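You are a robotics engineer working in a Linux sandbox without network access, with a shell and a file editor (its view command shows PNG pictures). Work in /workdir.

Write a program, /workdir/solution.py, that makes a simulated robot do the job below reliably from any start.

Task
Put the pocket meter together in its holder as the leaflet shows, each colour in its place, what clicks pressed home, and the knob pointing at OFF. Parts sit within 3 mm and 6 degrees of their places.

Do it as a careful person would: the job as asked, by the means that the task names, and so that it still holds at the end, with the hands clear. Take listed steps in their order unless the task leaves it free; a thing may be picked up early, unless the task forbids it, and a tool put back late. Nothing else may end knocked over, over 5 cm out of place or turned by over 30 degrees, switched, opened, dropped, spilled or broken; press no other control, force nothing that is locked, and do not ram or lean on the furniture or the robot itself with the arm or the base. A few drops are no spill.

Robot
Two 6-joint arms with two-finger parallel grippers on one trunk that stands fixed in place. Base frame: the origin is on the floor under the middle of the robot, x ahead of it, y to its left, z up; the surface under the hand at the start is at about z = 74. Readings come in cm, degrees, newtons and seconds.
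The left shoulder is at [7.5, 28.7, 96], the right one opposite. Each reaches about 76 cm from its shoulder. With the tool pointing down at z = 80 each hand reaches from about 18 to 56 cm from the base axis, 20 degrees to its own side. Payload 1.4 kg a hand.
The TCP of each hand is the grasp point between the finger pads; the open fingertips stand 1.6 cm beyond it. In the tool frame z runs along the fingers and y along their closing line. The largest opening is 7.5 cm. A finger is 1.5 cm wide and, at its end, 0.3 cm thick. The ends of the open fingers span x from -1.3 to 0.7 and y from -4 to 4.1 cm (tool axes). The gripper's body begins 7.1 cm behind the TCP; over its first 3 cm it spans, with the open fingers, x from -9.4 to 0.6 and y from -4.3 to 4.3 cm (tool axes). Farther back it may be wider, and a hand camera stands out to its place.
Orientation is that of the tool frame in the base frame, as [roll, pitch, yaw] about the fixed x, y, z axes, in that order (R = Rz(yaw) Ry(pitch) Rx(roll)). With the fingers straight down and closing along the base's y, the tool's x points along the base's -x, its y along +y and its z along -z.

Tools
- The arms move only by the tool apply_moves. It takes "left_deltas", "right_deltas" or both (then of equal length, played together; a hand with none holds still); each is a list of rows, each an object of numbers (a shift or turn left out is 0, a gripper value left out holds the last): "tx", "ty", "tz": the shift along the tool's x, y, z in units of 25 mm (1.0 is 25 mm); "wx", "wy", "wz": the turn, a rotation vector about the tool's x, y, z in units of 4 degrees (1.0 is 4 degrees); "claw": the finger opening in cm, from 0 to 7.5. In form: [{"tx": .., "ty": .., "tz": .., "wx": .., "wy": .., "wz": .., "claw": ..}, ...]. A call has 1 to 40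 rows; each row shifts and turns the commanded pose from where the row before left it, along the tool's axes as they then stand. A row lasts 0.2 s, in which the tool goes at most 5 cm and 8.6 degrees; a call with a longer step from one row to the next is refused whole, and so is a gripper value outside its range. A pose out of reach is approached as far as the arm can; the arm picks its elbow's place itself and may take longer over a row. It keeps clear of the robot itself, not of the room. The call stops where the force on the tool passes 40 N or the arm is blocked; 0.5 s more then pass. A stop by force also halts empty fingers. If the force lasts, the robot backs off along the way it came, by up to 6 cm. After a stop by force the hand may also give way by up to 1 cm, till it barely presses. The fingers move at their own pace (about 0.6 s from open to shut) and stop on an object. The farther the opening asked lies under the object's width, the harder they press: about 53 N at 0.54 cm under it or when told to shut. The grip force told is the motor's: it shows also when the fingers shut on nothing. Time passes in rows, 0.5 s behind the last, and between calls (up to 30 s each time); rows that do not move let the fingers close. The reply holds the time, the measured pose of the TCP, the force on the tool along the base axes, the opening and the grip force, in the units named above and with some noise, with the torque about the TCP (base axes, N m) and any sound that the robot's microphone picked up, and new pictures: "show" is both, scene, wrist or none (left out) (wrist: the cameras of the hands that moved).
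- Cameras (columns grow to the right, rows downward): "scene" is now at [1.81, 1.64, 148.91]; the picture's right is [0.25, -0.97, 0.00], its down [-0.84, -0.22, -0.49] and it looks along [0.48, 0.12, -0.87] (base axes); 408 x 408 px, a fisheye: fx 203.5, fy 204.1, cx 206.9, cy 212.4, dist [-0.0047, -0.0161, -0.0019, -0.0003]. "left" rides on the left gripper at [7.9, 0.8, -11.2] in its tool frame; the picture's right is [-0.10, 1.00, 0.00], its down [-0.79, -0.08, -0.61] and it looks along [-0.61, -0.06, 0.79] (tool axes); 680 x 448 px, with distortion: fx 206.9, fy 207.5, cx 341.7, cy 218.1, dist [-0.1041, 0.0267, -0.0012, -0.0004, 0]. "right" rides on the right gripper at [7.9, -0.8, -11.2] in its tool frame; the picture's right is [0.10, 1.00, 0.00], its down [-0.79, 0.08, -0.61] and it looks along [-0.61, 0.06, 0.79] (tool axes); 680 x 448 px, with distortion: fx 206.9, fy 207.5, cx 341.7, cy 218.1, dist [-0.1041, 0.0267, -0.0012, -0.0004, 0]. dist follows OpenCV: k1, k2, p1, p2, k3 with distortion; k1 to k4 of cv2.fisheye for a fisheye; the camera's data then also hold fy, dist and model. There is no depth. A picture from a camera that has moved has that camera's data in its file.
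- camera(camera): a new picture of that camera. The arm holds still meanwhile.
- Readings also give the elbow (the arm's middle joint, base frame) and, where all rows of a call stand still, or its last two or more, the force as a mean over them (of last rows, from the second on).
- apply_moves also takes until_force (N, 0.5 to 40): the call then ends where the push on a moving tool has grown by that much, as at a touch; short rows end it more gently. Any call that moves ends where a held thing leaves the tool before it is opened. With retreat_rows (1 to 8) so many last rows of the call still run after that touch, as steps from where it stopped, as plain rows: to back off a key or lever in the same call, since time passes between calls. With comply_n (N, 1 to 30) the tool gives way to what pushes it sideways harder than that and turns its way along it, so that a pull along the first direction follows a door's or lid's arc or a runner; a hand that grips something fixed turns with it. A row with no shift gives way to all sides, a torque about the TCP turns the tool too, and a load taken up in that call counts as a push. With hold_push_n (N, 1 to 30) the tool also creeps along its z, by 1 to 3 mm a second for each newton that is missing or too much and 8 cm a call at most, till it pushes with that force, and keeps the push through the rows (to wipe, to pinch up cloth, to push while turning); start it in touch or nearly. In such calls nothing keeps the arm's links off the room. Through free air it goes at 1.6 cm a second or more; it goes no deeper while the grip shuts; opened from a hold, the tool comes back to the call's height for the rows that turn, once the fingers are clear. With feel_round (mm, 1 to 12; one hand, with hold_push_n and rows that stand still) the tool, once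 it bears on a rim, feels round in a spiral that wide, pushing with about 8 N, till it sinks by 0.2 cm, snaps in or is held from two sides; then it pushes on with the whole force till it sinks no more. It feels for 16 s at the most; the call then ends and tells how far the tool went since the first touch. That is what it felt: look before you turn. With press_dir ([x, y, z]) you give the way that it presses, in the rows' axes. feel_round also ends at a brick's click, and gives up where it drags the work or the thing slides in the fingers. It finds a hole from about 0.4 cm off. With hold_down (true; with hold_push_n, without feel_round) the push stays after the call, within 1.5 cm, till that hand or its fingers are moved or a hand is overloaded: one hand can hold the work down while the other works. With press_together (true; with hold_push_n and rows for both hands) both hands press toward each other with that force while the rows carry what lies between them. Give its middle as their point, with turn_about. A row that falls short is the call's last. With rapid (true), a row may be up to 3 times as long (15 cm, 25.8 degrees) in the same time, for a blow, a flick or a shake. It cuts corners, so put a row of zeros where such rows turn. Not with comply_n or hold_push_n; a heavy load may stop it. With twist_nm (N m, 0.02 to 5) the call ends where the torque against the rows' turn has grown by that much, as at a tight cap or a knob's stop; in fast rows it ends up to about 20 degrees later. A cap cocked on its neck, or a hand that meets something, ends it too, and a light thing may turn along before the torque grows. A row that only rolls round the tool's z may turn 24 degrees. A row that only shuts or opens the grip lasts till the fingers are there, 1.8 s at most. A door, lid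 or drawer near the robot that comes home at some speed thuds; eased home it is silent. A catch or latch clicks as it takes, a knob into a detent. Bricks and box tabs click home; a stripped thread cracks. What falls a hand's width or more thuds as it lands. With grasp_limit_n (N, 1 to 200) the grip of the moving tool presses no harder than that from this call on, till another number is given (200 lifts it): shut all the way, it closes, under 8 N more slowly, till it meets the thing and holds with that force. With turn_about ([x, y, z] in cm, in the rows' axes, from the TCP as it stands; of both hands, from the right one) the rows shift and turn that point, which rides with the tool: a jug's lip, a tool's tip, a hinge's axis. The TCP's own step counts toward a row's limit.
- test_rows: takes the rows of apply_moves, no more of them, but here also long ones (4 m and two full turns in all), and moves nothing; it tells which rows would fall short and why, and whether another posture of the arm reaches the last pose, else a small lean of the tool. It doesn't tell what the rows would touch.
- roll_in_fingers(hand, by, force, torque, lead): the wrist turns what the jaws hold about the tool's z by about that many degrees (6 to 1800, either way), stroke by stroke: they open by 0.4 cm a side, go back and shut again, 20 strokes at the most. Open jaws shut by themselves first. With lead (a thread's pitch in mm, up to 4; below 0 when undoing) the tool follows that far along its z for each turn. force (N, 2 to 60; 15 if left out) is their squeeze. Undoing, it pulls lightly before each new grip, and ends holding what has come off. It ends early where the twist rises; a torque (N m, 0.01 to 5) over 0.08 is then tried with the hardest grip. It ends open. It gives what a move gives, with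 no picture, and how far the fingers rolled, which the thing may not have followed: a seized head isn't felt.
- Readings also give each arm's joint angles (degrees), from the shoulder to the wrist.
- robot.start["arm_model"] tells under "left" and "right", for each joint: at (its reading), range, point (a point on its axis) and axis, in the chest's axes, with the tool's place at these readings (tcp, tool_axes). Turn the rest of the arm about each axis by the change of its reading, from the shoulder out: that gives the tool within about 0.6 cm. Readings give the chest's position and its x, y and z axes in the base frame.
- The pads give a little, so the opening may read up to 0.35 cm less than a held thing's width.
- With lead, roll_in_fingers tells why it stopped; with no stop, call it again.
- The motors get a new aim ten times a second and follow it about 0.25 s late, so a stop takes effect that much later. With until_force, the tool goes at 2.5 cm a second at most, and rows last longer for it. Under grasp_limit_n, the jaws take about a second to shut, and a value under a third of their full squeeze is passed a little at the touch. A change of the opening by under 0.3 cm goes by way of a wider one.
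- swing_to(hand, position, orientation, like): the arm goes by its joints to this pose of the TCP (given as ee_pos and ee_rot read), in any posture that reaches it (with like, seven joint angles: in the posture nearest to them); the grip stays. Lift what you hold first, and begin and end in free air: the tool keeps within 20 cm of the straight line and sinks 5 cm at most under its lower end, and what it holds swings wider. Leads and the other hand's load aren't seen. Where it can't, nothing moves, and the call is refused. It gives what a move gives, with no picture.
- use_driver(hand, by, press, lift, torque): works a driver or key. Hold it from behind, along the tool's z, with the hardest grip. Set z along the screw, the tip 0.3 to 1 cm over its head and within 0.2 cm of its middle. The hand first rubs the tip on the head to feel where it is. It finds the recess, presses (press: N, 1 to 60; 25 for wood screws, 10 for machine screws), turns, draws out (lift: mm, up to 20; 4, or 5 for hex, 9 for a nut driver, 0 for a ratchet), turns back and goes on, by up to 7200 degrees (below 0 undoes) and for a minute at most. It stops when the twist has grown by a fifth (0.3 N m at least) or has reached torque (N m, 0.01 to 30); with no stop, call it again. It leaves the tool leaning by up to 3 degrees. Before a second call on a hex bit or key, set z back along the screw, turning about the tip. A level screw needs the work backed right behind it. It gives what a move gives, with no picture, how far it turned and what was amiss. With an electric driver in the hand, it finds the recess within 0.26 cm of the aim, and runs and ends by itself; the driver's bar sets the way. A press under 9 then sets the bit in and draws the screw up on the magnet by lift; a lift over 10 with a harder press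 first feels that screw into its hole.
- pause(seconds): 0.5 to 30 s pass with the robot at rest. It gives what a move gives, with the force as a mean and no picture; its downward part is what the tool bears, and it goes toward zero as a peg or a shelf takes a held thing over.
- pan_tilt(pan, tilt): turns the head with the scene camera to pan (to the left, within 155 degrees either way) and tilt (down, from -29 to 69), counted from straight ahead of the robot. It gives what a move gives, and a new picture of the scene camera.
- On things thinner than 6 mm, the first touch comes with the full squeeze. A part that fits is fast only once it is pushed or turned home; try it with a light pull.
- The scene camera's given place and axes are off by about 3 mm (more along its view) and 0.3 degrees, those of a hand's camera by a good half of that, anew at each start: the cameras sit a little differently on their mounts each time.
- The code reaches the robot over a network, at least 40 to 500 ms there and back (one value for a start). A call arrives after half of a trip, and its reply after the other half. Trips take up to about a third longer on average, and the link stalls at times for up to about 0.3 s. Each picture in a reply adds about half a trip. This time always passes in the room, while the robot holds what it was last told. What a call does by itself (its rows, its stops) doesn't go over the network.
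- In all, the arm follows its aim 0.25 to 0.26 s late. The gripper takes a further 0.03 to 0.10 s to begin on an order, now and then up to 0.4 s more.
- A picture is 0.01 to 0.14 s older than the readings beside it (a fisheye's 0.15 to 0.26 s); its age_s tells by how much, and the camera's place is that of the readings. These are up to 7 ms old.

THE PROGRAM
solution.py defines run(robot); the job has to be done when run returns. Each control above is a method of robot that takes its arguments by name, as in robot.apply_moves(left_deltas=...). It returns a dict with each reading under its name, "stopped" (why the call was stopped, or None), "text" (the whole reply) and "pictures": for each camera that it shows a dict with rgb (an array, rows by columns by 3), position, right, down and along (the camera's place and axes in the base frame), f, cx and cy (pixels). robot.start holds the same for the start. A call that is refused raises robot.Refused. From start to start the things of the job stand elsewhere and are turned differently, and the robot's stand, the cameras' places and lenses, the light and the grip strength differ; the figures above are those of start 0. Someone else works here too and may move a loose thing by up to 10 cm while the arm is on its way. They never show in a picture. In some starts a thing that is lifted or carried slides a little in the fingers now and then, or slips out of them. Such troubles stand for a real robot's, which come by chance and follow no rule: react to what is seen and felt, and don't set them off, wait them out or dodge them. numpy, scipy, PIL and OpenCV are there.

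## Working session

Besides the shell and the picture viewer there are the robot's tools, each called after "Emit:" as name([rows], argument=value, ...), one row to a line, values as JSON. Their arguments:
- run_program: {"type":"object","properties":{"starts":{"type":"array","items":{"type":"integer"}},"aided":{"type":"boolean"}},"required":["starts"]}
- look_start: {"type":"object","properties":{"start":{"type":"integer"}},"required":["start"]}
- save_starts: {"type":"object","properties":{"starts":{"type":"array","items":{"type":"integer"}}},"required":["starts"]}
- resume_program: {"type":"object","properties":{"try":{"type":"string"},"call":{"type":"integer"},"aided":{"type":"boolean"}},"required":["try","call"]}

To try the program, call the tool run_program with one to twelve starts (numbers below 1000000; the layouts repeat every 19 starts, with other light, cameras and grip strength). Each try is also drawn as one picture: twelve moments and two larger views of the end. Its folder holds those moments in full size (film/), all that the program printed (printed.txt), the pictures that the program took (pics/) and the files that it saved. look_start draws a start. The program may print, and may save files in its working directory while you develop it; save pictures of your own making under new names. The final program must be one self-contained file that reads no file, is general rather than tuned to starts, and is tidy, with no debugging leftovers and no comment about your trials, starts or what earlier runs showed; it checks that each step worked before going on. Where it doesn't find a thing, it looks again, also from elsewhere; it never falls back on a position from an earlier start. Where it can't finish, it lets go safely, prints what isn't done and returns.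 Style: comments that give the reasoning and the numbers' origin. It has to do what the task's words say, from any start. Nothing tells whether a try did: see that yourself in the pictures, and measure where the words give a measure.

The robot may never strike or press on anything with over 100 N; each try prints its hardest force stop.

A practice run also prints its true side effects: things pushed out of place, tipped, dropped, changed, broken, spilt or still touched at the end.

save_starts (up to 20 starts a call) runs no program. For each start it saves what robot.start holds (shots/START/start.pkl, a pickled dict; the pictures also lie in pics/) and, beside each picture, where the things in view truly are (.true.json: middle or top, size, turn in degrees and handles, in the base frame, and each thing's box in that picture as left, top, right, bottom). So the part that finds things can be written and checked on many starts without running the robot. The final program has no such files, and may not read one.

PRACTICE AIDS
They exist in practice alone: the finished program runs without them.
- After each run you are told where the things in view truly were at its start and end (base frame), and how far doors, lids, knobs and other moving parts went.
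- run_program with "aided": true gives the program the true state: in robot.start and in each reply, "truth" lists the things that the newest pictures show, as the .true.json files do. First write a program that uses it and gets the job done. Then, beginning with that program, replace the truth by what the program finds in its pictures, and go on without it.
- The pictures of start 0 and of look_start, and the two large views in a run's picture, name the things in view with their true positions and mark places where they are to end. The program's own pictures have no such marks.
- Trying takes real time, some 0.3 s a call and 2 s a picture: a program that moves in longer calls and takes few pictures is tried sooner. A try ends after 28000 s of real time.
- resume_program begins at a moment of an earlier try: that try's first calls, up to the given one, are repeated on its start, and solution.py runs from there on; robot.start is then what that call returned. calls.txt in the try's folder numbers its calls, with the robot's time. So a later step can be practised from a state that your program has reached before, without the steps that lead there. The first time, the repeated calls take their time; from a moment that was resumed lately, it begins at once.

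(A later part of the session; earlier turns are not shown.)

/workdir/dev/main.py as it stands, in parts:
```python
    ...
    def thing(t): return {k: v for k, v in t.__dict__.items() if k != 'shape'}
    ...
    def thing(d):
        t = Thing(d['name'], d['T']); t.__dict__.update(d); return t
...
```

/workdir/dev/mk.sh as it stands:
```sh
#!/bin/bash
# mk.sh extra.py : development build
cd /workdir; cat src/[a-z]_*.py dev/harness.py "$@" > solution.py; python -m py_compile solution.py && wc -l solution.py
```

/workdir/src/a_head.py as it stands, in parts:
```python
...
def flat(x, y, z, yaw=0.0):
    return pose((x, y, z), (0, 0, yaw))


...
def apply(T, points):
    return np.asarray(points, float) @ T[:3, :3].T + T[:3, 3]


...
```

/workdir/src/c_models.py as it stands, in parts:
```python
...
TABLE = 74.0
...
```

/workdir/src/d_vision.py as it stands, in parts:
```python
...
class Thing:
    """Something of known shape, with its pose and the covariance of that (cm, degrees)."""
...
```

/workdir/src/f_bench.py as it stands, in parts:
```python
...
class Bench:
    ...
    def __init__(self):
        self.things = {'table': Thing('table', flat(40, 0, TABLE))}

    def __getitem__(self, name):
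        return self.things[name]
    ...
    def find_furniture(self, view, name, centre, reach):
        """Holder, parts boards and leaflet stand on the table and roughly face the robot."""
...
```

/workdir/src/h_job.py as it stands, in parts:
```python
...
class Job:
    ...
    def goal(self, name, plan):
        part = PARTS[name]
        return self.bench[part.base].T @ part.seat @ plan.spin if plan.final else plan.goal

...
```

```bash
cd /workdir && cat src/h_job.py
```

```text
# ---------------------------------------------------------------- the job

GRIP_FORCE = 25
HOVER = 1.2                 # fingertips that have come down to this height over their grip touch nothing yet
GAP = 0.7                   # degrees of shoulder, about 5 mm, left to go while a part is lined up
# Where to aim beside the seat, try by try, in the tool's axes: the camera is least sure along x.
SEEKING = ((0, 0), (0, 0), (0.09, 0), (-0.09, 0), (0, 0.07), (0, -0.07))


class Job:
    def __init__(self, robot):
        self.robot, self.bench = robot, Bench()
        self.arms = self.left, self.right = Arm(robot, 'left'), Arm(robot, 'right')
        self.active = self.plan = None

    # ---- getting about

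    @staticmethod
    def parked(arm):
        """Out at the arm's own side, clear of the other arm and of the scene camera's view."""
        return hand((24, 48 * arm.sign, 98), 45 * arm.sign)

    def travel(self, arm, T, **options):
        """Up, across, and to a stop above T."""
        up = aloft(arm.place(), arm.bodies())
        if arm.astray:
            arm.through([up])
            arm.swing(up)
        arm.through([up] * int(norm(gap(up, arm.place())) > 0.3) + [aloft(T, arm.bodies())], **options)

    def use(self, arm):
        if self.active not in (arm, None):
            self.travel(self.active, self.parked(self.active))
        self.active = arm
        return arm

    def view_from(self, arm, point, distance):
        """Looks at a point on the table, or as nearly at it as the arm reaches."""
        towards = np.r_[(point - shoulder(arm.sign))[:2], 0]
        yaw = 0.5 * np.degrees(np.arctan2(towards[1], towards[0]))
        for back, lean in itertools.product(range(0, 30, 4), (10, 15, 20, 25, 30, 35, 5, 0, -5)):
            T = hand(point - back * towards / norm(towards), yaw, lean) @ pose((0, 0, -distance))
            if arm.room(T) > 8 and self.bench.leaflet_gap(apply(T, HAND_POINTS)) > 3:
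                self.travel(self.use(arm), T, claw=7.5)
                return self.bench.look(arm)
        return None

    # ---- finding things

    def survey(self):
        bench = self.bench
        for arm in self.arms:
            arm.swing(self.parked(arm))
        for pan, tilt in ((12, 60), (12, 48), (-10, 60), (35, 60)):
            if bench.furnish(View(self.robot.pan_tilt(pan=pan, tilt=tilt)['pictures']['scene'])):
                break
        if not all(name in bench.things for name in FURNITURE):
            raise Failure('the holder or a parts board is nowhere to be seen')
        for arm, support, names in ((self.left, 'tray', ON_TRAY), (self.right, 'mat', ON_MAT)):
            middle = apply(bench[support].T, (0, 0, 1))
            # The first picture shows the holder too, and so teaches the arm where it truly is.
            self.view_from(arm, (middle + bench['holder'].T[:3, 3]) / 2, 20)
            for shift in (0, -6, 6):
                view = self.view_from(arm, middle + (shift, 0, 0), 15)
                for name in names:
                    if view and bench.trust(name) < 1.15:
                        bench.find(view, name, middle, 12.5 if support == 'mat' else 8)
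                if min(bench.trust(name) for name in names) >= 1.15:
                    break

    def search(self, name):
        """Looks for a part from above its last place, and then from above all the others."""
        bench = self.bench
        home = bench['tray' if name in ON_TRAY else 'mat'].T
        spots = [bench[name].T[:3, 3] * (1, 1, 0) + (0, 0, TABLE + 1)] if name in bench.things else []
        spots += [apply(home, (x, 0, 1)) for x in (0, -7, 7)] + [apply(bench['holder'].T, (x, 0, 1)) for x in (0, -14)]
        for spot in spots:
            view = self.view_from(self.left if spot[1] > 4 else self.right, spot, 13)
            if bench.trust(name) or view and bench.find(view, name, spot, 12):
                return
        raise Failure('it is nowhere to be seen')

    # ---- taking a part

    def pick(self, name):
        """Takes a part up, and sets the plan for it."""
        bench = self.bench
        for _ in range(6):
            if not bench.trust(name):
                self.search(name)
            plan = self.plan = make_plan(bench, self.arms, name)
            planned = {thing.name: thing.T for thing in bench.loose()}
            log('PLAN', name, plan.final, plan.info)  #DBG
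            arm = self.use(plan.arm)
            self.travel(arm, bench[name].T @ plan.H, claw=plan.opening)
            if self.reach_for(name, plan, planned) and self.grasp(name, plan):
                return
        raise Failure('it could not be gripped')

    def undisturbed(self, name, planned):
        """Whether the part and its neighbours still lie as they did for the plan."""
        bench = self.bench
        if not bench.trust(name):
            return False
        near = [thing for thing in bench.loose() if norm(gap(thing.T, bench[name].T)[:2]) < 6]
        return all(thing.name in planned and norm(gap(thing.T, planned[thing.name]) * (1, 1, 1, 0.05, 0.05, 0.05)) < 0.5
                   for thing in near)

    def reach_for(self, name, plan, planned):
        """Brings the open fingers down round the part."""
        bench, arm = self.bench, plan.arm
        for height, pace in ((HOVER, 2.0), (0, 0.6)):
            if not (bench.look(arm) and self.undisturbed(name, planned)):
                return False
            arm.through([bench[name].T @ pose((0, 0, height)) @ plan.H], pace)
        T = bench[name].T @ plan.H
        log('  down', gap(arm.place(), T))  #DBG
        if gap(arm.place(), T)[2] > 0.4:        # a finger has landed on something
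            return False
        arm.trim(T, np.eye(4), 0.1, 30 if name in ROUND else 2, rise=0.08)
        log('  trimmed', gap(arm.place(), T))  #DBG
        return True

    def grasp(self, name, plan):
        """Shuts the fingers, and measures the part in them while it still lies."""
        bench, arm, part = self.bench, plan.arm, PARTS[name]
        arm.claw(0, grasp_limit_n=GRIP_FORCE)
        log('  shut', arm.width, plan.width, arm.reply[arm.side + '_grip_force'])  #DBG
        lying = bench[name].T
        if not plan.width - 0.3 < arm.width < plan.width + 0.2:
            arm.claw(plan.opening)
            return False
        H = plan.H
        if len(part.widths) > 4:        # a round grip leaves the part's turn as it is
            H = flat(*part.point, yaw_of(inv(lying) @ arm.place() @ inv(H))) @ inv(pose(part.point)) @ H
        # The pads centre the part and set it square; it keeps its place along them.
        slip = gap(inv(arm.place()) @ lying @ H, np.eye(4)) * (1, 0, 1, 0, 1, 0)
        arm.held, arm.grip = bench.things.pop(name), nudge(np.eye(4), slip) @ inv(H)
        view = bench.look(arm)
        if view:
            before = arm.grip  #DBG
            arm.grip = bench.fit_load(view, arm, (0.06, 0.02, 0.03, 0.5, 1, 2 if name == 'board' else 0.5)).T
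            log('  grip', 'slip', slip, 'fit', gap(arm.grip, before), 'dz', gap(arm.load(), lying))  #DBG
        if not plan.entered:
            arm.through([pose(lying[:3, 2] * 1.5) @ arm.place()], 0.6)
        return True

    # ---- putting it down

    def watch_load(self, plan, push=0):
        """Looks at the seat, and whether the part still lies in the fingers as it did. Gives its pose."""
        bench, arm = self.bench, plan.arm
        if arm.width < plan.width - 0.3:
            raise Dropped('the fingers are empty')
        view = bench.look(arm, push)
        if not view:
            return raised(arm.load(), 0.025 * push)
        # Only a big part shows its tilt well.
        tilt = 6 if arm.held.shape.radius > 1.8 else 1.5
        steady = bench.fit_load(view, arm, (0.02, 0.01, 0.01, 0.2, 0.3, 0.5))
        slid = bench.fit_load(view, arm, (0.2, 0.02, 0.4, 0.5, tilt, 3))
        log('  load', steady.score, gap(steady.T, arm.grip), slid.score, gap(slid.T, arm.grip), 'SLID' * (slid.score > max(1.2 * steady.score, 0.45)))  #DBG
        arm.grip = (slid if slid.score > max(1.2 * steady.score, 0.45) else steady).T
        return view.T @ inv(arm.mount) @ arm.grip

    def goal(self, name, plan):
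        part = PARTS[name]
        return self.bench[part.base].T @ part.seat @ plan.spin if plan.final else plan.goal

    def line_up(self, name, plan, offset):
        """Brings the load to where a turn of the shoulder alone takes it into the mouth of its seat.
        The seats forgive about 1 mm; the demands ease as the tries go on."""
        arm = plan.arm
        for slack in np.linspace(1, 2, 6) * (1 if plan.final else 2):
            heading = 30 if name in ROUND else np.degrees(0.04 * slack / arm.held.shape.radius)
            mouth = pose(offset) @ raised(self.goal(name, plan), plan.target.entry)
            turns, shifts = arm.turns_to(mouth, arm.grip, heading)
            if abs(turns[LIFT] - GAP - 0.1) > 0.5 or np.abs(turns[PITCH:]).max() > 1.5:
                arm.through([arm.place(arm.joints(mouth @ inv(arm.grip)) - GAP * ONLY_LIFT)], 2.0)
            elif turns[ROLL] or shifts[PITCH:].max() > 0.05 * slack:
                arm.trim(mouth, arm.grip, 0.035 * slack, heading)
            else:
                return True
            self.watch_load(plan)
        return arm.turns_to(mouth, arm.grip, 30)[1][PITCH:].max() < 0.2

    def insert(self, name, plan, offset):
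        """One try at the seat; tells whether the part went in."""
        arm = plan.arm
        if not self.line_up(name, plan, offset):
            return False
        goal, arm.snapped = pose(offset) @ self.goal(name, plan), False
        home = arm.sink(goal, plan.target.entry, 3 if plan.final else 1)
        log('  in', gap(arm.load(), goal), arm.reply[arm.side + '_contact_force'], arm.width, arm.snapped)  #DBG
        if not plan.final:
            return gap(arm.load(), goal)[2] < 0.3
        return self.press_home(name, plan, home) if PARTS[name].clicks else self.height(name, plan, 3) < 0.17

    def height(self, name, plan, push):
        """How high the load stands over its seat under a push; the camera sees past the arm's bending."""
        seen, goal = self.watch_load(plan, push), self.goal(name, plan)
        log('  height', gap(seen, goal)[2])  #DBG
        return min(gap(seen, goal)[2], gap(plan.arm.load(), goal)[2] + 0.12 + 0.025 * push)

    def press_home(self, name, plan, about):
        """Presses harder and harder till a click is heard; the stiffest catch takes 12 to 17 N.
        Gives up only on the rim: a pull on a part that is past it would lift what it sits on."""
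        arm = plan.arm
        for force in (7, 12, 17, 22):
            if not arm.snapped:
                arm.press(about, force)
                log(f'  press{force}', gap(arm.load(), self.goal(name, plan)), arm.reply[arm.side + '_contact_force'], arm.width, arm.snapped)  #DBG
            if force == 7 and not (arm.snapped or plan.entered) and self.height(name, plan, force) > PARTS[name].mouth:
                return False
        arm.ease()
        return True

    def put(self, name, plan):
        """Takes the held part to its goal and leaves it there. Tells whether it got there."""
        arm = plan.arm
        if plan.entered:
            arm.snapped = False
            self.press_home(name, plan, arm.joints(raised(arm.place(), gap(self.goal(name, plan), arm.load())[2])))
            self.release(name, plan)
            return True
        self.travel(arm, self.goal(name, plan) @ inv(arm.grip))
        for x, y in SEEKING:
            self.watch_load(plan)
            tool = arm.place()
            if self.insert(name, plan, (x * tool[:3, 0] + y * tool[:3, 1]) * (1, 1, 0)):
                self.release(name, plan)
                return True
            arm.through([raised(arm.place(), self.goal(name, plan)[2, 3] + plan.target.entry + 0.7 - arm.load()[2, 3])], 1.0)
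        return False

    def let_go(self, arm):
        """Enters the load as lying where the hand has it."""
        thing, thing.T = arm.held, arm.load()
        arm.held, self.bench.things[thing.name] = None, thing
        thing.spread = np.diag(np.square(LYING))
        return thing

    def release(self, name, plan):
        """Opens as far as the neighbours allow, draws back, and looks whether the part sits."""
        bench, arm, part = self.bench, plan.arm, PARTS[name]
        spare = next((s for s in (1.0, 0.7, 0.45) if plan.target.squeeze(part.tool(*plan.grip), plan.width + s) <= 3), 0.3)
        thing = self.let_go(arm)
        thing.T, thing.seated, thing.pressed = self.goal(name, plan), plan.final, False
        if plan.final:
            thing.spread = np.diag(np.square((0.06, 0.06, 0.06, 0.5, 0.5, 1e-3 if name in ROUND else 1.5)))
        arm.claw(plan.width + spare)
        arm.through([raised(arm.place(), 1.5), raised(arm.place(), 3.5)], 1.0)
        view = bench.look(arm)
        if plan.final and view:
            self.check_seat(view, name)
        # No click: a finger may have been in the way, so it gets one more press with the freest grip.
        # Not every click is heard, though; after that second press the picture alone decides.
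        if plan.final and part.clicks and not arm.snapped and not plan.entered:
            bench[name].seated, bench[name].pressed = False, True

    def check_seat(self, view, name):
        """Counts a part as loose if a picture shows it clearly better 3 mm off its seat, or not at all."""
        thing, seat = self.bench[name], self.bench[PARTS[name].base].T @ PARTS[name].seat
        turn = yaw_of(inv(seat) @ thing.T)
        seat = seat @ flat(0, 0, 0, turn - wrap(turn, symmetries(name).step))
        home, seen = Thing(name, seat, (0.04, 0.04, 0.04, 0.3, 0.3, 1)), Thing(name, thing.T, (0.1, 0.1, 0.3, 4, 4, 4))
        for guess in (home, seen):
            adjust(view, [guess], self.bench.but(name), rounds=((5, 3), (2, 2)))
        log('SEAT', name, self.active.snapped, home.score, home.points, gap(home.T, seat), seen.score, gap(seen.T, seat))  #DBG
        off = np.linalg.norm(apply(seen.T, seen.shape.points) - apply(seat, seen.shape.points), axis=1).max()
        if off > 0.3 and seen.score > home.score + 0.1 or home.points > 25 and home.score < 0.25:
            log('NOT SEATED', name)  #DBG
            thing.T, thing.spread, thing.seated = seen.T, np.diag(np.square(ANYHOW)), False

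    # ---- the whole

    def fit(self, name):
        """Gets a part home, and starts anew from wherever it is when that goes wrong."""
        for _ in range(12):
            if self.bench.seated(name):
                return
            try:
                if not self.active.held:
                    self.pick(name)
                if not self.put(name, self.plan):
                    log('BACK', name)  #DBG
                    self.plan.turn_back()
            except (Interrupted, self.robot.Refused) as trouble:
                log('INTERRUPTED', name, trouble)  #DBG
                if isinstance(trouble, Dropped) and self.active.held:
                    self.let_go(self.active).missed = True
        if not self.bench.seated(name):
            raise Failure('it would not go home')

    def inspect(self):
        """A last look from above at the front shell and at what sits on it, the knob's arrow included."""
        bench = self.bench
        view = self.view_from(self.active, bench['front shell'].T[:3, 3], 8)
        for name, part in PARTS.items():
            if view and 'front shell' in (name, part.base):
                self.check_seat(view, name)

    def retire(self):
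        """Sets down what is still held, where it was taken, and takes the hands away."""
        arm = self.active
        with contextlib.suppress(Interrupted, self.robot.Refused):
            if arm and arm.held:
                self.travel(arm, self.plan.source.T @ inv(arm.grip))
                arm.through([self.plan.source.T @ inv(arm.grip)], 0.6, until_force=8)
        with contextlib.suppress(Interrupted, self.robot.Refused):
            if arm and arm.held:
                arm.claw(arm.width + 0.6)
                self.let_go(arm)
            self.use(None)


def run(robot):
    job = Job(robot)
    step = 'looking round'
    try:
        job.survey()
        for step in PARTS:
            job.fit(step)
        job.inspect()
        for step in PARTS:
            if PARTS[step].base == 'front shell':
                job.fit(step)
    except (Failure, Interrupted, robot.Refused) as trouble:
        print(f'Stopped at {step}: {trouble}.')
    job.retire()
    missing = [name for name in PARTS if not job.bench.seated(name)]
    print('Not in place: ' + ', '.join(missing) + '.' if missing else 'The meter is together, with the knob at OFF.')
```

```bash
cd /workdir && cat src/b_solids.py src/c_models.py
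```

```text
# ---------------------------------------------------------------- shapes made of convex solids

class Solid:
    """The convex hull of some points, with a colour. A solid that is not `traced` only hides and
    backs other things; its own edges are not used for measuring."""

    def __init__(self, points, colour, traced=True):
        self.points = np.asarray(points, float)
        self.colour = np.asarray(colour, float)
        hull = ConvexHull(self.points)
        self.planes = hull.equations[np.unique(hull.equations.round(5) + 0.0, axis=0, return_index=True)[1]]
        self.middle = (self.points.min(0) + self.points.max(0)) / 2
        self.radius = np.linalg.norm(self.points - self.middle, axis=1).max()
        normals = hull.equations[:, :3]
        self.edges = [np.r_[self.points[face[k - 1]], self.points[face[k - 2]], normals[i], normals[j]]
                      for i, face in enumerate(hull.simplices) for k, j in enumerate(hull.neighbors[i])
                      if traced and j > i and normals[i] @ normals[j] < 0.9995]


def box(x0, x1, y0, y1, z0, z1, colour, traced=True):
    return Solid([(x, y, z) for x in (x0, x1) for y in (y0, y1) for z in (z0, z1)], colour, traced)


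def slab(x, y, long, wide, z0, z1, colour, traced=True):
    return box(x - long / 2, x + long / 2, y - wide / 2, y + wide / 2, z0, z1, colour, traced)


def round_(x, y, profile, colour, traced=True, frame=np.eye(4)):
    """A solid of revolution about z from (diameter, height) pairs; 24 sides are round to 0.4 %."""
    a = np.radians(np.arange(0, 360, 15))
    rings = [np.c_[x + 0.503 * d * np.cos(a), y + 0.503 * d * np.sin(a), np.full(24, z)] for d, z in profile]
    return Solid(apply(frame, np.vstack(rings)), colour, traced)


def disc(x, y, diameter, z0, z1, colour, traced=True, frame=np.eye(4)):
    return round_(x, y, [(diameter, z0), (diameter, z1)], colour, traced, frame)


class Shape:
    def __init__(self, solids):
        self.solids = solids
        self.edges = np.array([e for s in solids for e in s.edges]).reshape(-1, 4, 3)
        self.owner = np.array([i for i, s in enumerate(solids) for _ in s.edges], int)  #DBG
        self.points = np.vstack([s.points for s in solids])
        self.size = np.ptp(self.points, axis=0)
        self.middle = self.points.min(0) + self.size / 2
        self.radius = np.linalg.norm(self.points - self.middle, axis=1).max()
        self.middles = np.array([s.middle for s in solids])
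        self.radii = np.array([s.radius for s in solids])


def cast(bodies, eye, rays, shade=None):
    """Follows unit rays from the eye into (shape, pose) bodies: distance, colour and body hit.
    shade tells for points on the first body what share of the light they get at most."""
    depth = np.full(len(rays), np.inf)
    colour = np.full((len(rays), 3), np.nan)
    which = np.full(len(rays), -1)
    for index, (shape, T) in enumerate(bodies):
        origin, local = apply(inv(T), eye), rays @ T[:3, :3]
        towards = shape.middles - origin
        reach = (towards ** 2).sum(1) - shape.radii ** 2
        near = towards @ local.T > np.where(reach > 0, np.sqrt(np.abs(reach)), -np.inf)[:, None]
        for solid, mask in zip(shape.solids, near):
            ids = np.flatnonzero(mask)
            if not len(ids):
                continue
            slope = solid.planes[:, :3] @ local[ids].T + 1e-12
            t = -(solid.planes[:, :3] @ origin + solid.planes[:, 3])[:, None] / slope
            entries = np.where(slope < 0, t, -np.inf)
            entry = entries.max(0)
            hit = (entry > 0) & (entry < np.where(slope > 0, t, np.inf).min(0)) & (entry < depth[ids])
            ids = ids[hit]
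            up = solid.planes[entries[:, hit].argmax(0), :3] @ T[2, :3]
            # The light comes from above: upright faces show at about 0.6 of a level one's value.
            light = 0.6 + 0.4 * np.maximum(up, -0.3)
            if shade and index == 0:
                light = np.minimum(light, shade(eye + rays[ids] * entry[hit, None]))
            colour[ids] = solid.colour * light[:, None]
            depth[ids], which[ids] = entry[hit], index
    return depth, colour, which


# ---------------------------------------------------------------- the things
# Sizes are those of the kit, measured in close pictures. Each thing's frame lies in the middle of
# its underside, with its axes as in the finished meter: x to the display's end, y to the left.

TABLE = 74.0
BLUE, GREY, SLATE, STEEL = (100, 124, 138), (144, 146, 142), (105, 110, 104), (165, 167, 170)
PURPLE, CREAM, GREEN, PALE_GREEN = (76, 63, 110), (200, 195, 177), (50, 118, 52), (140, 155, 131)
BLACK, WHITE, RED, ORANGE = (48, 49, 49), (222, 220, 216), (175, 50, 44), (213, 138, 58)
YELLOW, GOLD, BRASS, PAPER = (202, 160, 52), (170, 160, 85), (160, 145, 100), (250, 250, 240)
DULL_WHITE = (170, 170, 158)
SIDES = (-1, 1)
RING = (2.0, -5.55)
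FILM = 0.004        # the thickness given to print and paint


def ring(x, y, outer, inner, z, colour, ground):
    return [disc(x, y, outer, z, z + FILM, colour), disc(x, y, inner, z, z + 1.5 * FILM, ground)]


def bore(x, y, diameter, z, colour):
    """A hole, as the dark spot that it makes in the face at z."""
    return disc(x, y, diameter, z, z + 2 * FILM, 0.4 * np.array(colour))


def fence(x0, x1, half, thick, z0, z1, colour):
    """Four walls, given by their outer faces."""
    return [box(x0, x1, s * half, s * (half - thick), z0, z1, colour) for s in SIDES] \
        + [box(x, x + s * thick, -half, half, z0, z1, colour) for x, s in ((x0, 1), (x1, -1))]


def bevelled(x0, x1, y0, y1, z0, z1, bevel, colour):
    corners = [(x, y, z) for x in ((x0, 1), (x1, -1)) for y in ((y0, 1), (y1, -1)) for z in ((z0, 1), (z1, -1))]
    return Solid([[v + s * bevel * (k != free) for k, (v, s) in enumerate(corner)]
                  for corner in corners for free in range(3)], colour)


def holder_shape():
    """The holder with the back shell in it; its frame lies on the table."""
    plate, floor = 0.5, 0.81
    solids = [slab(0, 0, 18.12, 9.92, 0, plate, STEEL), slab(0, 0, 16.3, 5.9, plate, floor, PURPLE)]
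    solids += fence(-8.2, 8.2, 3.0, 0.3, plate, 2.8, PURPLE)
    solids += fence(-7.9, 7.9, 2.7, 0.18, floor, 3.05, PURPLE)
    for s in SIDES:
        solids += [box(x0, x1, s * 3.05, s * 3.74, plate, 1.49, CREAM)
                   for x0, x1 in ((-8.95, -6.24), (-1.2, 1.2), (6.24, 8.95))]
        solids += [box(s * 8.25, s * 8.95, y0, y1, plate, 1.49, CREAM)
                   for y0, y1 in ((-3.05, -1.44), (-0.8, 0.8), (1.44, 3.05))]
        solids += [box(x - 0.51, x + 0.51, s * 1.81, s * 2.6, floor, 2.62, PURPLE) for x in (-7.2, 1.4, 7.2)]
        solids += [box(x - 0.1, x + 0.1, s * 1.41, s * 2.6, floor, 1.49, PURPLE) for x in (-4.52, -1.48)]
        solids += [part for t in SIDES for part in ring(t * 5.24, s * 4.4, 0.77, 0.46, plate, BLACK, STEEL)]
        solids += [slab(-3.0 + s * 0.62, -2.04, 0.55, 0.45, floor, floor + FILM, CREAM)]
    solids += [slab(-3.0, 0.26, 2.32, 4.02, floor, floor + FILM, CREAM),
               slab(-3.0, 0.26, 2.32 - 0.25, 4.02 - 0.25, floor, floor + 2 * FILM, PURPLE)]
    return Shape(solids)


def board_shape():
    top = 0.16
    solids = [slab(0, 0, 15.33, 4.95, 0, top, GREEN),
              slab(-3.4, 0, 1.16, 0.63, top, 0.34, BLACK),
              round_(0.6, 0, [(0.68, top), (0.68, 1.0), (0.56, 1.11)], SLATE)]
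    solids += fence(2.76, 5.63, 2.45, 0.17, top, 0.51, WHITE)
    for k, (outer, inner) in enumerate(((3.03, 2.74), (2.4, 2.13), (1.81, 1.48))):
        solids += ring(0.6, 0, outer, inner, top + k * FILM, GOLD, GREEN)
    for s, colour in ((1, WHITE), (-1, ORANGE)):
        solids += [slab(6.6, s * 1.3, 0.94, 0.94, top, 0.91, BLACK),
                   disc(6.6, s * 1.3, 0.37, 0.91, 1.51, SLATE),
                   slab(-3.39, s * 1.3, 1.42, 1.23, top, top + FILM, colour),
                   disc(-6.58, s * 1.31, 0.56, top, 2.6, YELLOW), bore(-6.58, s * 1.31, 0.31, 2.6, BLACK)]
        for t in SIDES:
            x = -3.39 + t * 1.29
            solids += [slab(x, s * 1.3, 0.6, 0.71, top, 0.56, BRASS),
                       slab(-3.39 + t * 1.74, s * 1.3, 0.1, 0.59, top, 0.98, BRASS)]
            solids += [slab(x, s * 1.3 + u * 0.44, 0.6, 0.12, top, 1.12, BRASS) for u in SIDES]
    return Shape(solids)


def front_shape():
    top = 1.8
    solids = [slab(0, 0, 16.4, 6.0, 0, top, CREAM), bore(0.58, 0, 0.85, top, BLACK),
              box(3.35, 5.0, -1.85, 1.85, top, top + FILM, BLACK, False),
              disc(2.29, 0, 0.3, top, top + FILM, RED)]
    for s, colour in ((1, BLACK), (-1, RED)):
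        solids += ring(-6.6, s * 1.3, 2.17, 1.72, top, colour, CREAM)
        solids += [bore(-6.6, s * 1.3, 0.85, top, BLACK), bore(6.58, s * 1.3, 1.19, top, BLACK)]
    return Shape(solids)


def mat_shape():
    """The grey parts board, with the fuses' cradles and the ring that the knob stands in."""
    top = 0.8
    solids = [bevelled(-11.5, 11.5, -9.2, 9.2, -0.2, top, 0.13, GREY)]
    solids += [slab(-8.2 + s * 1.2, y, 0.48, 1.16, top, top + 0.76, BLACK) for s in SIDES for y in (2.0, 6.0)]
    solids += [Solid([apply(flat(*RING, 0, a + b), (r, 0, z)) for b in (0, 30) for r in (0.52, 1.0) for z in (top, top + 0.76)],
                     BLACK) for a in range(0, 360, 30)]
    return Shape(solids)


def tray_shape():
    """The black parts board; the circuit board lies on two rails."""
    return Shape([bevelled(-10, 10, -7.6, 7.6, -0.2, 0.8, 0.13, BLACK)]
                 + [slab(s * 4.0, -4.5, 0.8, 4.0, 0.8, 1.8, BLACK, False) for s in SIDES])


def fuse_shape(colour):
    lying = pose((0, 0, 0.31), (0, 90, 0))
    return Shape([disc(0, 0, 0.6, -1.0, 1.0, colour, frame=lying)]
                 + [disc(0, 0, 0.6, s * 1.0, s * 1.6, STEEL, frame=lying) for s in SIDES])


def battery_shape():
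    """Its terminals point to -y."""
    return Shape([bevelled(-1.31, 1.31, -1.14, 2.45, 0, 1.68, 0.13, RED),
                  bevelled(-1.31, 1.31, -2.03, -1.14, 0, 1.68, 0.13, BLACK)]
                 + [disc(s * 0.6, 0, 0.58, 2.0, 2.45, STEEL, frame=pose((0, 0, 0.85), (90, 0, 0))) for s in SIDES])


def button_shape(colour):
    return Shape([round_(0, 0, [(1.08, 0), (1.08, 1.21), (0.81, 1.38)], colour)])


def collar_shape(colour):
    return Shape([disc(0, 0, 1.56, 0, 0.98, colour), bore(0, 0, 0.97, 0.98, colour)])


def knob_shape():
    """The arrow points along x."""
    top = 2.18
    return Shape([round_(0, 0, [(0.55, 0), (0.75, 0.12), (0.75, 0.68)], PURPLE), disc(0, 0, 2.88, 0.68, 1.08, PURPLE),
                  bevelled(-1.4, 1.4, -0.45, 0.45, 0.9, top, 0.17, PURPLE),
                  Solid([(x, y, z) for x, y in ((1.31, 0), (0.29, 0.29), (0.29, -0.29)) for z in (top, top + FILM)], WHITE)])


# A shut finger's sections at tip, knee and root, in the tool's frame: z, x from, x to, y from, y to.
FINGER = np.array([(1.5, -0.62, 0.59, 0.0, 0.27), (-1.14, -2.9, 0.57, 0.06, 0.75), (-5.99, -5.49, 0.53, 0.37, 2.81)])


def finger_shape(side):
    return Shape([Solid([(x, side * y, z) for z, x0, x1, y0, y1 in pair for x in (x0, x1) for y in (y0, y1)], BLACK)
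                  for pair in (FINGER[:2], FINGER[1:])])


SHAPES = {
    1: finger_shape(1), -1: finger_shape(-1),
    'palm': Shape([box(-9.4, 0.9, -6.5, 6.5, -12.0, -6.0, BLACK, False)]),
    'table': Shape([box(-24, 40, -29.5, 80, -3, 0, BLUE, False)]),
    'leaflet': Shape([Solid([(x, s * 21.2, z) for x, z in ((-8.3, 0), (8.3, 0), (0, 26.6)) for s in SIDES], PAPER)]),
    'holder': holder_shape(), 'mat': mat_shape(), 'tray': tray_shape(),
    'battery': battery_shape(), 'board': board_shape(), 'front shell': front_shape(), 'knob': knob_shape(),
    'white fuse': fuse_shape(WHITE), 'orange fuse': fuse_shape(ORANGE),
    'white button': button_shape(WHITE), 'black button': button_shape(BLACK),
    'black collar': collar_shape(BLACK), 'red collar': collar_shape(RED),
    'rotor': Shape([disc(0, 0, 3.17, 0, 0.36, YELLOW), disc(0, 0, 1.55, 0.36, 1.32, YELLOW), bore(0, 0, 0.97, 1.32, YELLOW)]),
    'display': Shape([slab(0, 0, 2.4, 4.4, 0, 1.16, DULL_WHITE), slab(0, 0, 2.26, 4.3, 1.16, 1.39, PALE_GREEN)]),
}
FURNITURE = ('holder', 'mat', 'tray')
ON_TRAY = ('board', 'front shell')
# Big things come first, so that a small one is not seen in a piece of a big one of its colour.
ON_MAT = ('battery', 'rotor', 'knob', 'display', 'orange fuse', 'white fuse', 'black collar', 'red collar',
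          'black button', 'white button')
ROUND = ('rotor', 'black collar', 'red collar', 'black button', 'white button')
TWO_WAY = ('display', 'orange fuse', 'white fuse')      # the same after half a turn
```

```bash
cd /workdir && cat src/d_vision.py; cat dev/harness.py
```

```text
# ---------------------------------------------------------------- pictures

# Brightness and two colour differences; these weigh more, as shade and glare change them less.
CHANNELS = np.array([[0.33, 0.34, 0.33], [0.8, -0.8, 0.0], [-0.4, -0.4, 0.8]], np.float32)
DAMPED = np.array([0.5, 1, 1], np.float32)
ACROSS = np.arange(-3.75, 4, 0.5)       # where, in pixels, an edge's expected profile is sampled


class View:
    """One picture, its lens, and the camera's pose (right, down, along), first as it was read."""

    def __init__(self, picture):
        self.rgb = np.asarray(picture['rgb'], np.float32)
        self.image = self.rgb @ CHANNELS.T
        self.focal = np.array([picture['f'], picture.get('fy', picture['f'])])
        self.centre = np.array([picture['cx'], picture['cy']])
        self.dist = np.asarray(picture['dist'], float)
        self.fisheye = picture['model'] == 'fisheye'
        self.T = np.eye(4)
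        self.T[:3, :3] = Rotation.from_matrix(np.c_[picture['right'], picture['down'], picture['along']]).as_matrix()
        self.T[:3, 3] = picture['position']
        self.riders = []        # (shape, pose in the camera's frame) of what moves with the camera
        self.shade = None

    def riding(self):
        return [(shape, self.T @ T) for shape, T in self.riders]

    def balance(self, bodies, about):
        """Takes out exposure and colour cast, going by what should be seen within 18 cm of a point."""
        steps = np.linspace(-18, 18, 25)
        points = about + np.array([(x, y, 0) for x in steps for y in steps])
        pixels = self.project(points)
        pixels = pixels[self.shows(pixels)]
        if len(pixels) > 40:
            _, colours, which = cast(bodies + self.riding(), self.T[:3, 3], self.rays(pixels))
            bright = (which < len(bodies)) & (np.nan_to_num(colours).min(1) > 75)
            if bright.sum() > 20:
                self.rgb = self.rgb / np.median(self.sample(self.rgb, pixels[None])[0, bright] / colours[bright], axis=0)
                self.rgb = self.rgb.astype(np.float32)
                self.image = self.rgb @ CHANNELS.T

    def bend(self, n):
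        x, y = n[..., 0], n[..., 1]
        r2 = x * x + y * y
        if self.fisheye:
            angle = np.arctan(np.sqrt(r2) + 1e-9)
            return n * (angle * np.polyval([*self.dist[::-1], 1], angle ** 2) / (np.sqrt(r2) + 1e-9))[..., None]
        k1, k2, p1, p2, k3 = self.dist
        scale = 1 + r2 * (k1 + r2 * (k2 + r2 * k3))
        return np.stack([x * scale + 2 * p1 * x * y + p2 * (r2 + 2 * x * x),
                         y * scale + 2 * p2 * x * y + p1 * (r2 + 2 * y * y)], -1)

    def project(self, points):
        local = apply(inv(self.T), points)
        return self.bend(local[..., :2] / np.maximum(local[..., 2:], 0.05)) * self.focal + self.centre

    def rays(self, pixels):
        K = np.array([[self.focal[0], 0, self.centre[0]], [0, self.focal[1], self.centre[1]], [0, 0, 1]])
        pixels = np.asarray(pixels, float).reshape(-1, 1, 2)
        if self.fisheye:
            n = cv2.fisheye.undistortPoints(pixels, K, self.dist)
        else:
            n = cv2.undistortPointsIter(pixels, K, self.dist, None, None, (cv2.TERM_CRITERIA_COUNT, 15, 0))
        rays = np.c_[n.reshape(-1, 2), np.ones(len(n))] @ self.T[:3, :3].T
        return rays / np.linalg.norm(rays, axis=1)[:, None]

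    def on_level(self, pixels, z):
        rays = self.rays(pixels)
        return self.T[:3, 3] + rays * ((z - self.T[2, 3]) / rays[:, 2])[:, None]

    def shows(self, pixels, margin=4):
        """Inside the picture, and not in the hand cameras' far corners, which are smeared."""
        size = np.array(self.rgb.shape[1::-1])
        return ((pixels > margin) & (pixels < size - 1 - margin)).all(-1) \
            & (np.linalg.norm((pixels - self.centre) / self.focal, axis=-1) < 1.45)

    def sample(self, image, pixels):
        """Values at a two-dimensional array of pixels."""
        return cv2.remap(image, pixels.astype(np.float32), None, cv2.INTER_LINEAR, borderMode=cv2.BORDER_REPLICATE)


class Trace:
    """Points on those edges of bodies[index] that a view should show, each with the change of
    colour that is expected across it."""

    def __init__(self, view, bodies, index):
        shape, T = bodies[index]
        eye = view.T[:3, 3]
        a, b, n1, n2 = shape.edges.transpose(1, 0, 2)
        to_eye = apply(inv(T), eye) - a
        front1, front2 = (to_eye * n1).sum(1) > 0, (to_eye * n2).sum(1) > 0
        outline_or_crease = (front1 != front2) | (front1 & ((n1 * n2).sum(1) < 0.8))
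        length = np.linalg.norm(b - a, axis=1) * view.focal[0] / np.linalg.norm(to_eye, axis=1)
        ends = np.cumsum(length * outline_or_crease)
        spacing = max(1.5, np.sqrt(ends[-1]) / 12)      # pixels; big things need no dense trace
        marks = np.arange(spacing / 2, ends[-1], spacing)
        edge = np.searchsorted(ends, marks)
        points = b[edge] + (a - b)[edge] * ((ends[edge] - marks) / length[edge])[:, None]
        world = apply(T, points)
        pixels = view.project(world)
        along = view.project(apply(T, points + 1e-3 * (b - a)[edge])) - pixels
        normal = np.c_[-along[:, 1], along[:, 0]] / (np.linalg.norm(along, axis=1)[:, None] + 1e-12)
        distance = np.linalg.norm(world - eye, axis=1)
        keep = np.flatnonzero(view.shows(pixels))
        keep = keep[cast(bodies, eye, (world[keep] - eye) / distance[keep, None])[0] > distance[keep] - 0.03]
        self.profile = np.zeros((0, len(ACROSS) - 1, 3))
        if len(keep):
            spots = pixels[keep, None] + normal[keep, None] * ACROSS[:, None]
            colours = cast(bodies, eye, view.rays(spots), view.shade)[1].reshape(len(keep), -1, 3)
            self.profile = np.nan_to_num(np.diff(colours @ CHANNELS.T, axis=1))
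        clear = np.linalg.norm(self.profile[:, len(ACROSS) // 2 - 1], axis=1) > 12
        keep, self.profile = keep[clear], self.profile[clear]
        self.view, self.points, self.normal, self.pixels = view, points[keep], normal[keep], pixels[keep]
        self.edge = edge[keep]; self.solid = shape.owner[self.edge]  #DBG

    def respond(self, T, reach):
        """Slides each expected profile across its edge, in half pixels to +-reach. Gives the shifts
        and how strongly the picture answers (1: just as expected)."""
        shifts = np.arange(-2 * reach, 2 * reach + 1) / 2
        self.pixels = self.view.project(apply(T, self.points))
        if not len(self.points):
            return shifts, np.zeros((0, len(shifts)))
        steps = np.arange(ACROSS[0] - reach, ACROSS[-1] + reach + 0.1, 0.5)
        seen = self.view.sample(self.view.image, self.pixels[:, None] + self.normal[:, None] * steps[:, None])
        taps = self.profile * np.exp(-0.5 * ((ACROSS[1:] - 0.25) / 2.0) ** 2)[:, None]

        def slide(change):
            windows = np.lib.stride_tricks.sliding_window_view(change, taps.shape[1], axis=1)
            return gaussian_filter1d(np.einsum('nsck,nkc->ns', windows, taps), 1.0, axis=1, mode='nearest')

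        # The same done to the expected profile, blurred as the lens does (about 0.8 px), gives the
        # answer's proper height, and how far neighbouring edges pull its peak aside.
        ideal = slide(gaussian_filter1d(np.pad(self.profile, ((0, 0), (4, 4), (0, 0))), 1.6, axis=1))
        self.strength = np.sqrt(np.maximum(ideal[:, 4], 1e-6))
        self.pull = 0.5 * peak_between(ideal[:, 3], ideal[:, 4], ideal[:, 5])
        return shifts, slide(np.diff(seen, axis=1)) / self.strength[:, None] ** 2

    def measure(self, T, reach):
        """Finds each edge within reach: sets where it lies along its normal, and its weight."""
        shifts, answer = self.respond(T, reach)
        self.found = self.weight = self.answer = np.zeros(len(answer))
        if not len(answer):
            return
        inner = answer[:, 1:-1]
        peaks = (inner > answer[:, :-2]) & (inner >= answer[:, 2:])
        merit = np.where(peaks, np.minimum(inner, 1.0 + 0.1 * inner) * np.exp(-(shifts[1:-1] / reach) ** 2), 0)
        best, rows = merit.argmax(1) + 1, np.arange(len(answer))
        shift = shifts[best] + 0.5 * peak_between(*(answer[rows, best + k] for k in (-1, 0, 1))) - self.pull
        self.found = (self.pixels * self.normal).sum(1) + shift
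        self.answer = np.where(merit.max(1) > 0, answer[rows, best], 0)
        # Edges of under about 30 grey levels (strength 13) count for less; so do weak answers.
        self.weight = np.clip(self.answer * self.strength / 13, 0, 1) ** 2 * np.clip(self.answer * 3 - 0.45, 0, 1)

    def misses(self, T):
        return self.found - (self.view.project(apply(T, self.points)) * self.normal).sum(1)

    def slopes(self, T, about):
        """Pixels along each normal for a shift (cm) of the body and a turn (degrees) about a point."""
        world = apply(T, self.points)
        pixels = self.view.project(world)
        shift = np.stack([((self.view.project(world + 1e-3 * e) - pixels) * self.normal).sum(1) / 1e-3
                          for e in np.eye(3)], 1)
        return np.c_[shift, np.radians(np.cross(world - about, shift))]

    def score(self, T):
        """The share of the expected edges that the picture shows within about half a pixel."""
        self.measure(T, 2)
        if len(self.points) < 6:
            return 0.0
        weight = np.minimum(self.strength / 20, 1)
        good = np.clip(self.answer * 2, 0, 1) * np.exp(-0.5 * (self.misses(T) / 0.7) ** 2)
        return float(good @ weight / weight.sum())


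def peak_between(left, middle, right):
    """The top of a parabola through three values, in steps from the middle one."""
    return np.clip(0.5 * (right - left) / np.maximum(2 * middle - left - right, 1e-9), -1.5, 1.5)


class Thing:
    """Something of known shape, with its pose and the covariance of that (cm, degrees)."""

    def __init__(self, name, T, sigma=(1e-3,) * 6):
        self.name, self.shape, self.T = name, SHAPES[name], T
        self.spread = np.diag(np.square(sigma))
        if name in ROUND:
            self.spread[5, 5] = 1e-6
        self.score, self.points = 0.0, 0        # how well the last picture showed it, on how many edge points
        self.trust = 0.0                        # how clearly it was found: 0.9 will do, 1.2 is beyond doubt
        self.seated = self.missed = False
        self.pressed = False                    # whether it was left in its seat without a click


def bodies_of(things):
    return [(thing.shape, thing.T) for thing in things]


def adjust(view, things, scenery, camera=None, rounds=((6, 4), (3, 2, 2))):
    """Fits things to their edges by robust least squares, each held to its pose by its spread, and
    the view too if camera gives a pose and a spread for it. Sets new poses, spreads and scores."""
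    movers = things + [view] * bool(camera)
    priors = [(thing.T, thing.spread) for thing in things] + [camera] * bool(camera)
    stiff = block_diag(*[np.linalg.inv(spread) for _, spread in priors])
    for reaches in rounds:
        bodies = bodies_of(things + scenery) + view.riding()
        traces = [Trace(view, bodies, i) for i in range(len(things))]
        for reach in reaches:
            for trace, thing in zip(traces, things):
                trace.measure(thing.T, reach)
            J = block_diag(*[trace.slopes(thing.T, thing.T[:3, 3]) for trace, thing in zip(traces, things)])
            if camera:
                J = np.c_[J, -np.vstack([trace.slopes(thing.T, view.T[:3, 3]) for trace, thing in zip(traces, things)])]
            miss = np.concatenate([trace.misses(thing.T) for trace, thing in zip(traces, things)])
            weight = np.concatenate([trace.weight for trace in traces])
            off = np.concatenate([gap(mover.T, T) for mover, (T, _) in zip(movers, priors)])
            step = np.zeros(len(off))
            for width in np.geomspace(reach, max(0.4, reach / 6), 6):
                # Neighbouring points err together, so each counts as if it were good to 0.6 px only.
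                w = weight / (1 + ((miss - J @ step) / width) ** 2) ** 2 / 0.6 ** 2
                information = J.T @ (J * w[:, None]) + stiff
                step = np.linalg.solve(information, J.T @ (w * miss) - stiff @ off)
            for mover, own in zip(movers, step.reshape(-1, 6)):
                mover.T = nudge(mover.T, own)
    spread = np.linalg.inv(information)
    for i, mover in enumerate(movers):
        mover.spread = spread[6 * i:6 * i + 6, 6 * i:6 * i + 6]
    for trace, thing in zip(traces, things):
        thing.score, thing.points = trace.score(thing.T), len(trace.points)


def misfit(view, bodies, around):
    """How badly the bodies' colours match the picture, over a grid that covers some points."""
    pixels = view.project(around)
    steps = [np.linspace(low, high, 50) for low, high in zip(pixels.min(0), pixels.max(0))]
    pixels = np.stack(np.meshgrid(*steps), -1).reshape(-1, 2)
    colours = cast(bodies + view.riding(), view.T[:3, 3], view.rays(pixels))[1] @ CHANNELS.T
    apart = np.linalg.norm((view.sample(view.image, pixels[None])[0] - colours) * DAMPED, axis=1)
    return np.nansum(np.minimum(apart, 80) * view.shows(pixels))


def hunt(view, known, shape, turns, centre, reach):
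    """Looks within reach of a point for spots that the shape, turned in one of the given ways,
    explains better than the known bodies do. Gives (merit, pose), best first; the pose is only
    known up to a shift along the line of sight."""
    eye = view.T[:3, 3]
    distance = norm(centre - eye)
    cell = max(0.8 * distance / view.focal[0], shape.radius / 22)
    half = int((shape.radius + shape.size[2] * 0.5) / cell) + 3
    span = int(reach / cell)
    steps = cell * np.arange(-span - half, span + half + 1)
    grid = centre + np.stack(np.meshgrid(steps, steps, [0], indexing='ij'), -1)[:, :, 0]
    rays = (grid - eye) / np.linalg.norm(grid - eye, axis=-1, keepdims=True)
    pixels = view.project(grid)
    depth, expected, _ = cast(known + view.riding(), eye, rays.reshape(-1, 3))
    depth = depth.reshape(grid.shape[:2])
    usable = view.shows(pixels) & (depth > 0.6 * np.linalg.norm(grid - eye, axis=-1))
    if shape.size[2] < 10:      # only tall things show against the unknown room
        usable &= np.isfinite(depth)
    seen, expected = view.sample(view.rgb, pixels), np.nan_to_num(expected, nan=128).reshape(grid.shape)
    if shape.radius < 4:
        # Shade and glare are what a small thing's surroundings have in common; hidden spots vote both ways.
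        light = np.where(usable[..., None], 100 * seen / (expected + 1), 100 + 50 * (-1) ** np.arange(len(grid))[:, None])
        seen = seen * 100 / cv2.medianBlur(light.clip(55, 160).astype(np.uint8), 4 * half + 1)
    seen = seen @ CHANNELS.T * DAMPED
    unexplained = np.linalg.norm(seen - expected @ CHANNELS.T * DAMPED, axis=-1)
    palette = np.unique([s.colour * shade for s in shape.solids for shade in (1, 0.6)], axis=0) @ CHANNELS.T * DAMPED
    apart = np.linalg.norm(seen - palette[:, None, None], axis=-1)
    gains = ((unexplained - apart) / (unexplained + apart + 6) * usable).astype(np.float32)     # 6: the grain
    promise = cv2.blur(np.maximum(gains.max(0), 0), (max(2, int(shape.size[:2].min() / cell)),) * 2)

    # The shape looks about the same all over a tile that is a third of the distance wide.
    found = []
    tiles = np.array_split(np.arange(half, half + 2 * span + 1), int(6 * reach / distance) + 1)
    for rows, columns in ((r, c) for r in tiles for c in tiles):
        if promise[np.ix_(rows, columns)].max() < 0.12:
            continue
        i, j = rows[len(rows) // 2], columns[len(columns) // 2]
        window = np.s_[rows[0] - half:rows[-1] + half + 1, columns[0] - half:columns[-1] + half + 1]
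        patch = rays[i - half:i + half + 1, j - half:j + half + 1]
        for turn in turns:
            colours = cast([(shape, pose(grid[i, j]) @ turn @ pose(-shape.middle))], eye, patch.reshape(-1, 3))[1]
            inside = np.isfinite(colours[:, 0]).reshape(patch.shape[:2]).astype(np.float32)
            nearest = np.linalg.norm(np.nan_to_num(colours) @ CHANNELS.T * DAMPED - palette[:, None], axis=-1).argmin(0)
            masks = {k: inside * (nearest == k).reshape(inside.shape) for k in np.unique(nearest[inside.ravel() > 0])}
            # Each colour should gain where the shape has it, and lose just outside the outline.
            outside = 1 - cv2.dilate(inside, np.ones((3, 3)))
            rims = {k: cv2.blur(mask, (7, 7)) * outside for k, mask in masks.items()}
            rim_size = sum(rim.sum() for rim in rims.values())
            merit = sum(cv2.matchTemplate(gains[k][window], masks[k] / inside.sum() - 0.6 * rims[k] / rim_size, cv2.TM_CCORR)
                        for k in masks)
            for a, b in np.argwhere((merit >= cv2.dilate(merit, np.ones((7, 7)))) & (merit > 0.2)):
                found.append((float(merit[a, b]), pose(grid[rows[a], columns[b]]) @ turn @ pose(-shape.middle)))
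    return sorted(found, key=lambda entry: -entry[0])


# ---------------------------------------------------------------- development harness
import os, pickle, time, json, sys, traceback
np.set_printoptions(suppress=True, linewidth=220, precision=2)
cv2.setNumThreads(1)
class Rec:
    """Counts and records the calls."""
    def __init__(s, robot, n=0):
        s.robot, s.start, s.Refused, s.n, s.t = robot, robot.start, robot.Refused, n, 0
        s.f = open('calls.pkl', 'wb'); s.dump('start', {}, robot.start)
    def dump(s, name, kw, r):
        r = dict(r)
        if r.get('pictures'): r['pictures'] = {c: {k: v for k, v in p.items() if k != 'rgb'} for c, p in r['pictures'].items()}
        pickle.dump((s.n, name, kw, r), s.f); s.f.flush()
    def __getattr__(s, name):
        if name.startswith('_'): raise AttributeError(name)
        def call(**kw):
            try: r = getattr(s.robot, name)(**kw)
            except s.Refused as e:
                log('REFUSED', name, e); raise
            s.n += 1; s.t = r.get('t', s.t); s.dump(name, kw, r)
            if r.get('stopped'): log('STOPPED', r['stopped'])
            extra = {k: r[k] for k in r if k not in s.start and 'joints allow' not in k and 'mean force' not in k and k != 'stops so far'}
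            if extra and name not in ('test_rows', 'camera'): log('EXTRA', extra)
            return r
        return call
REC = None
def log(*a):
    with open('log.txt', 'a') as f:
        print(f'[{REC.n} {REC.t:.0f}s cpu{time.process_time():.0f}]' if REC else '', *[round(x, 2) if isinstance(x, float) else x for x in a], file=f)
def start_number(): return int(os.getcwd().split('start')[-1].split('_')[0])
```

```bash
cd /workdir && python - <<'E'
import re
def sub(path, a, b):
    s = open(path).read(); assert s.count(a) == 1, (path, a, s.count(a)); open(path, 'w').write(s.replace(a, b))
sub('src/d_vision.py', "        self.pressed = False                    # whether it was left in its seat without a click\n", "")
sub('src/f_bench.py', "        self.things = {'table': Thing('table', flat(40, 0, TABLE))}\n", "        self.things = {'table': Thing('table', flat(40, 0, TABLE))}\n        self.unclicked = None       # the part that was last left in its seat without a click\n")
sub('src/g_plan.py', "part.clicks and bench[name].pressed and", "bench.unclicked == name and")
sub('src/h_job.py', "thing.T, thing.seated, thing.pressed = self.goal(name, plan), plan.final, False", "thing.T, thing.seated, bench.unclicked = self.goal(name, plan), plan.final, None")
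sub('src/h_job.py', "bench[name].seated, bench[name].pressed = False, True", "bench[name].seated, bench.unclicked = False, name")
E
grep -n "pressed" src/*.py; echo '{"upto":4}' > dev/cfg.json; bash dev/mk.sh dev/main.py; cat dev/t_plan.py
```

```text
1737 solution.py
exec(open('/workdir/dev/lib.py').read())
import time
log=lambda *a:None
class Fake:
    def __init__(s,st): s.start=pickle.load(open(f'/workdir/shots/{st}/start.pkl','rb'))
def world(st):
    t=start_truth(st); b=Bench(); h=t['holder']; b['table'].T=h
    for c in ('left','right','scene'):
        for x in json.load(open(f'/workdir/shots/{st}/pics/000_{c}.true.json'))['things']:
            if x['name']=='parts board': t['mat' if max(x['size'])>21.5 else 'tray']=flat(*x['centre'][:2],74,wrap(x['yaw']+90,180))
    for k,T in t.items(): b.things[k]=Thing(k,T)
    v=View(loadpic(f'/workdir/shots/{st}/pics/000_scene.png')); v.balance(bodies_of(b.but()),np.array([40,20,74.]))
    b.things['leaflet']=b.find_furniture(v,'leaflet',apply(h,(29,4,0)),16) or Thing('leaflet',h@flat(29,4,0)); print('leaflet',gap(b['leaflet'].T,h)[[0,1,5]].round(1),round(b['leaflet'].score,2),end=' ')
    return b
if __name__=='__main__':
  arms=[Arm(Fake(0),s) for s in('left','right')]
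  for st in map(int,sys.argv[1:]):
    b=world(st); out=[]; t0=time.time()
    for n,p in PARTS.items():
        S=b[p.base].T@p.seat
        if n in b.things:
            try:
                for k in range(3):
                    pl=make_plan(b,arms,n)
                    if pl.cost>3 or not pl.final or k: out.append(f"{n[:7]}:{pl.info[0][0]}{pl.info[1]}/{pl.info[6]}"+('' if pl.final else f'>{pl.goal[:3,3].round().astype(int)}'))
                    if pl.final: break
                    b[n].T=pl.goal
            except Failure: out.append(n+':NONE')
        b.things[n]=Thing(n,S); b[n].seated=True
    print(st,round(time.time()-t0),' '.join(out))
```

```bash
cd /workdir && export OMP_NUM_THREADS=1 OPENBLAS_NUM_THREADS=1 && python - <<'E'
s=open('dev/t_plan.py').read()
a=s.index("    b.things['leaflet']="); b=s.index("    return b")
s=s[:a]+"    b.find_furniture(v,'leaflet',apply(h,(29,4,0)),20)\n"+s[b:]
open('dev/t_plan.py','w').write(s)
E
nproc; (python dev/t_plan.py 0 1 2 3 4 5 6 7 8 9 > /tmp/tp1.txt 2>&1 &) ; (python dev/t_plan.py 10 11 12 13 14 15 16 17 18 > /tmp/tp2.txt 2>&1 &) ; sleep 2; echo started
```

```text
1
started
```

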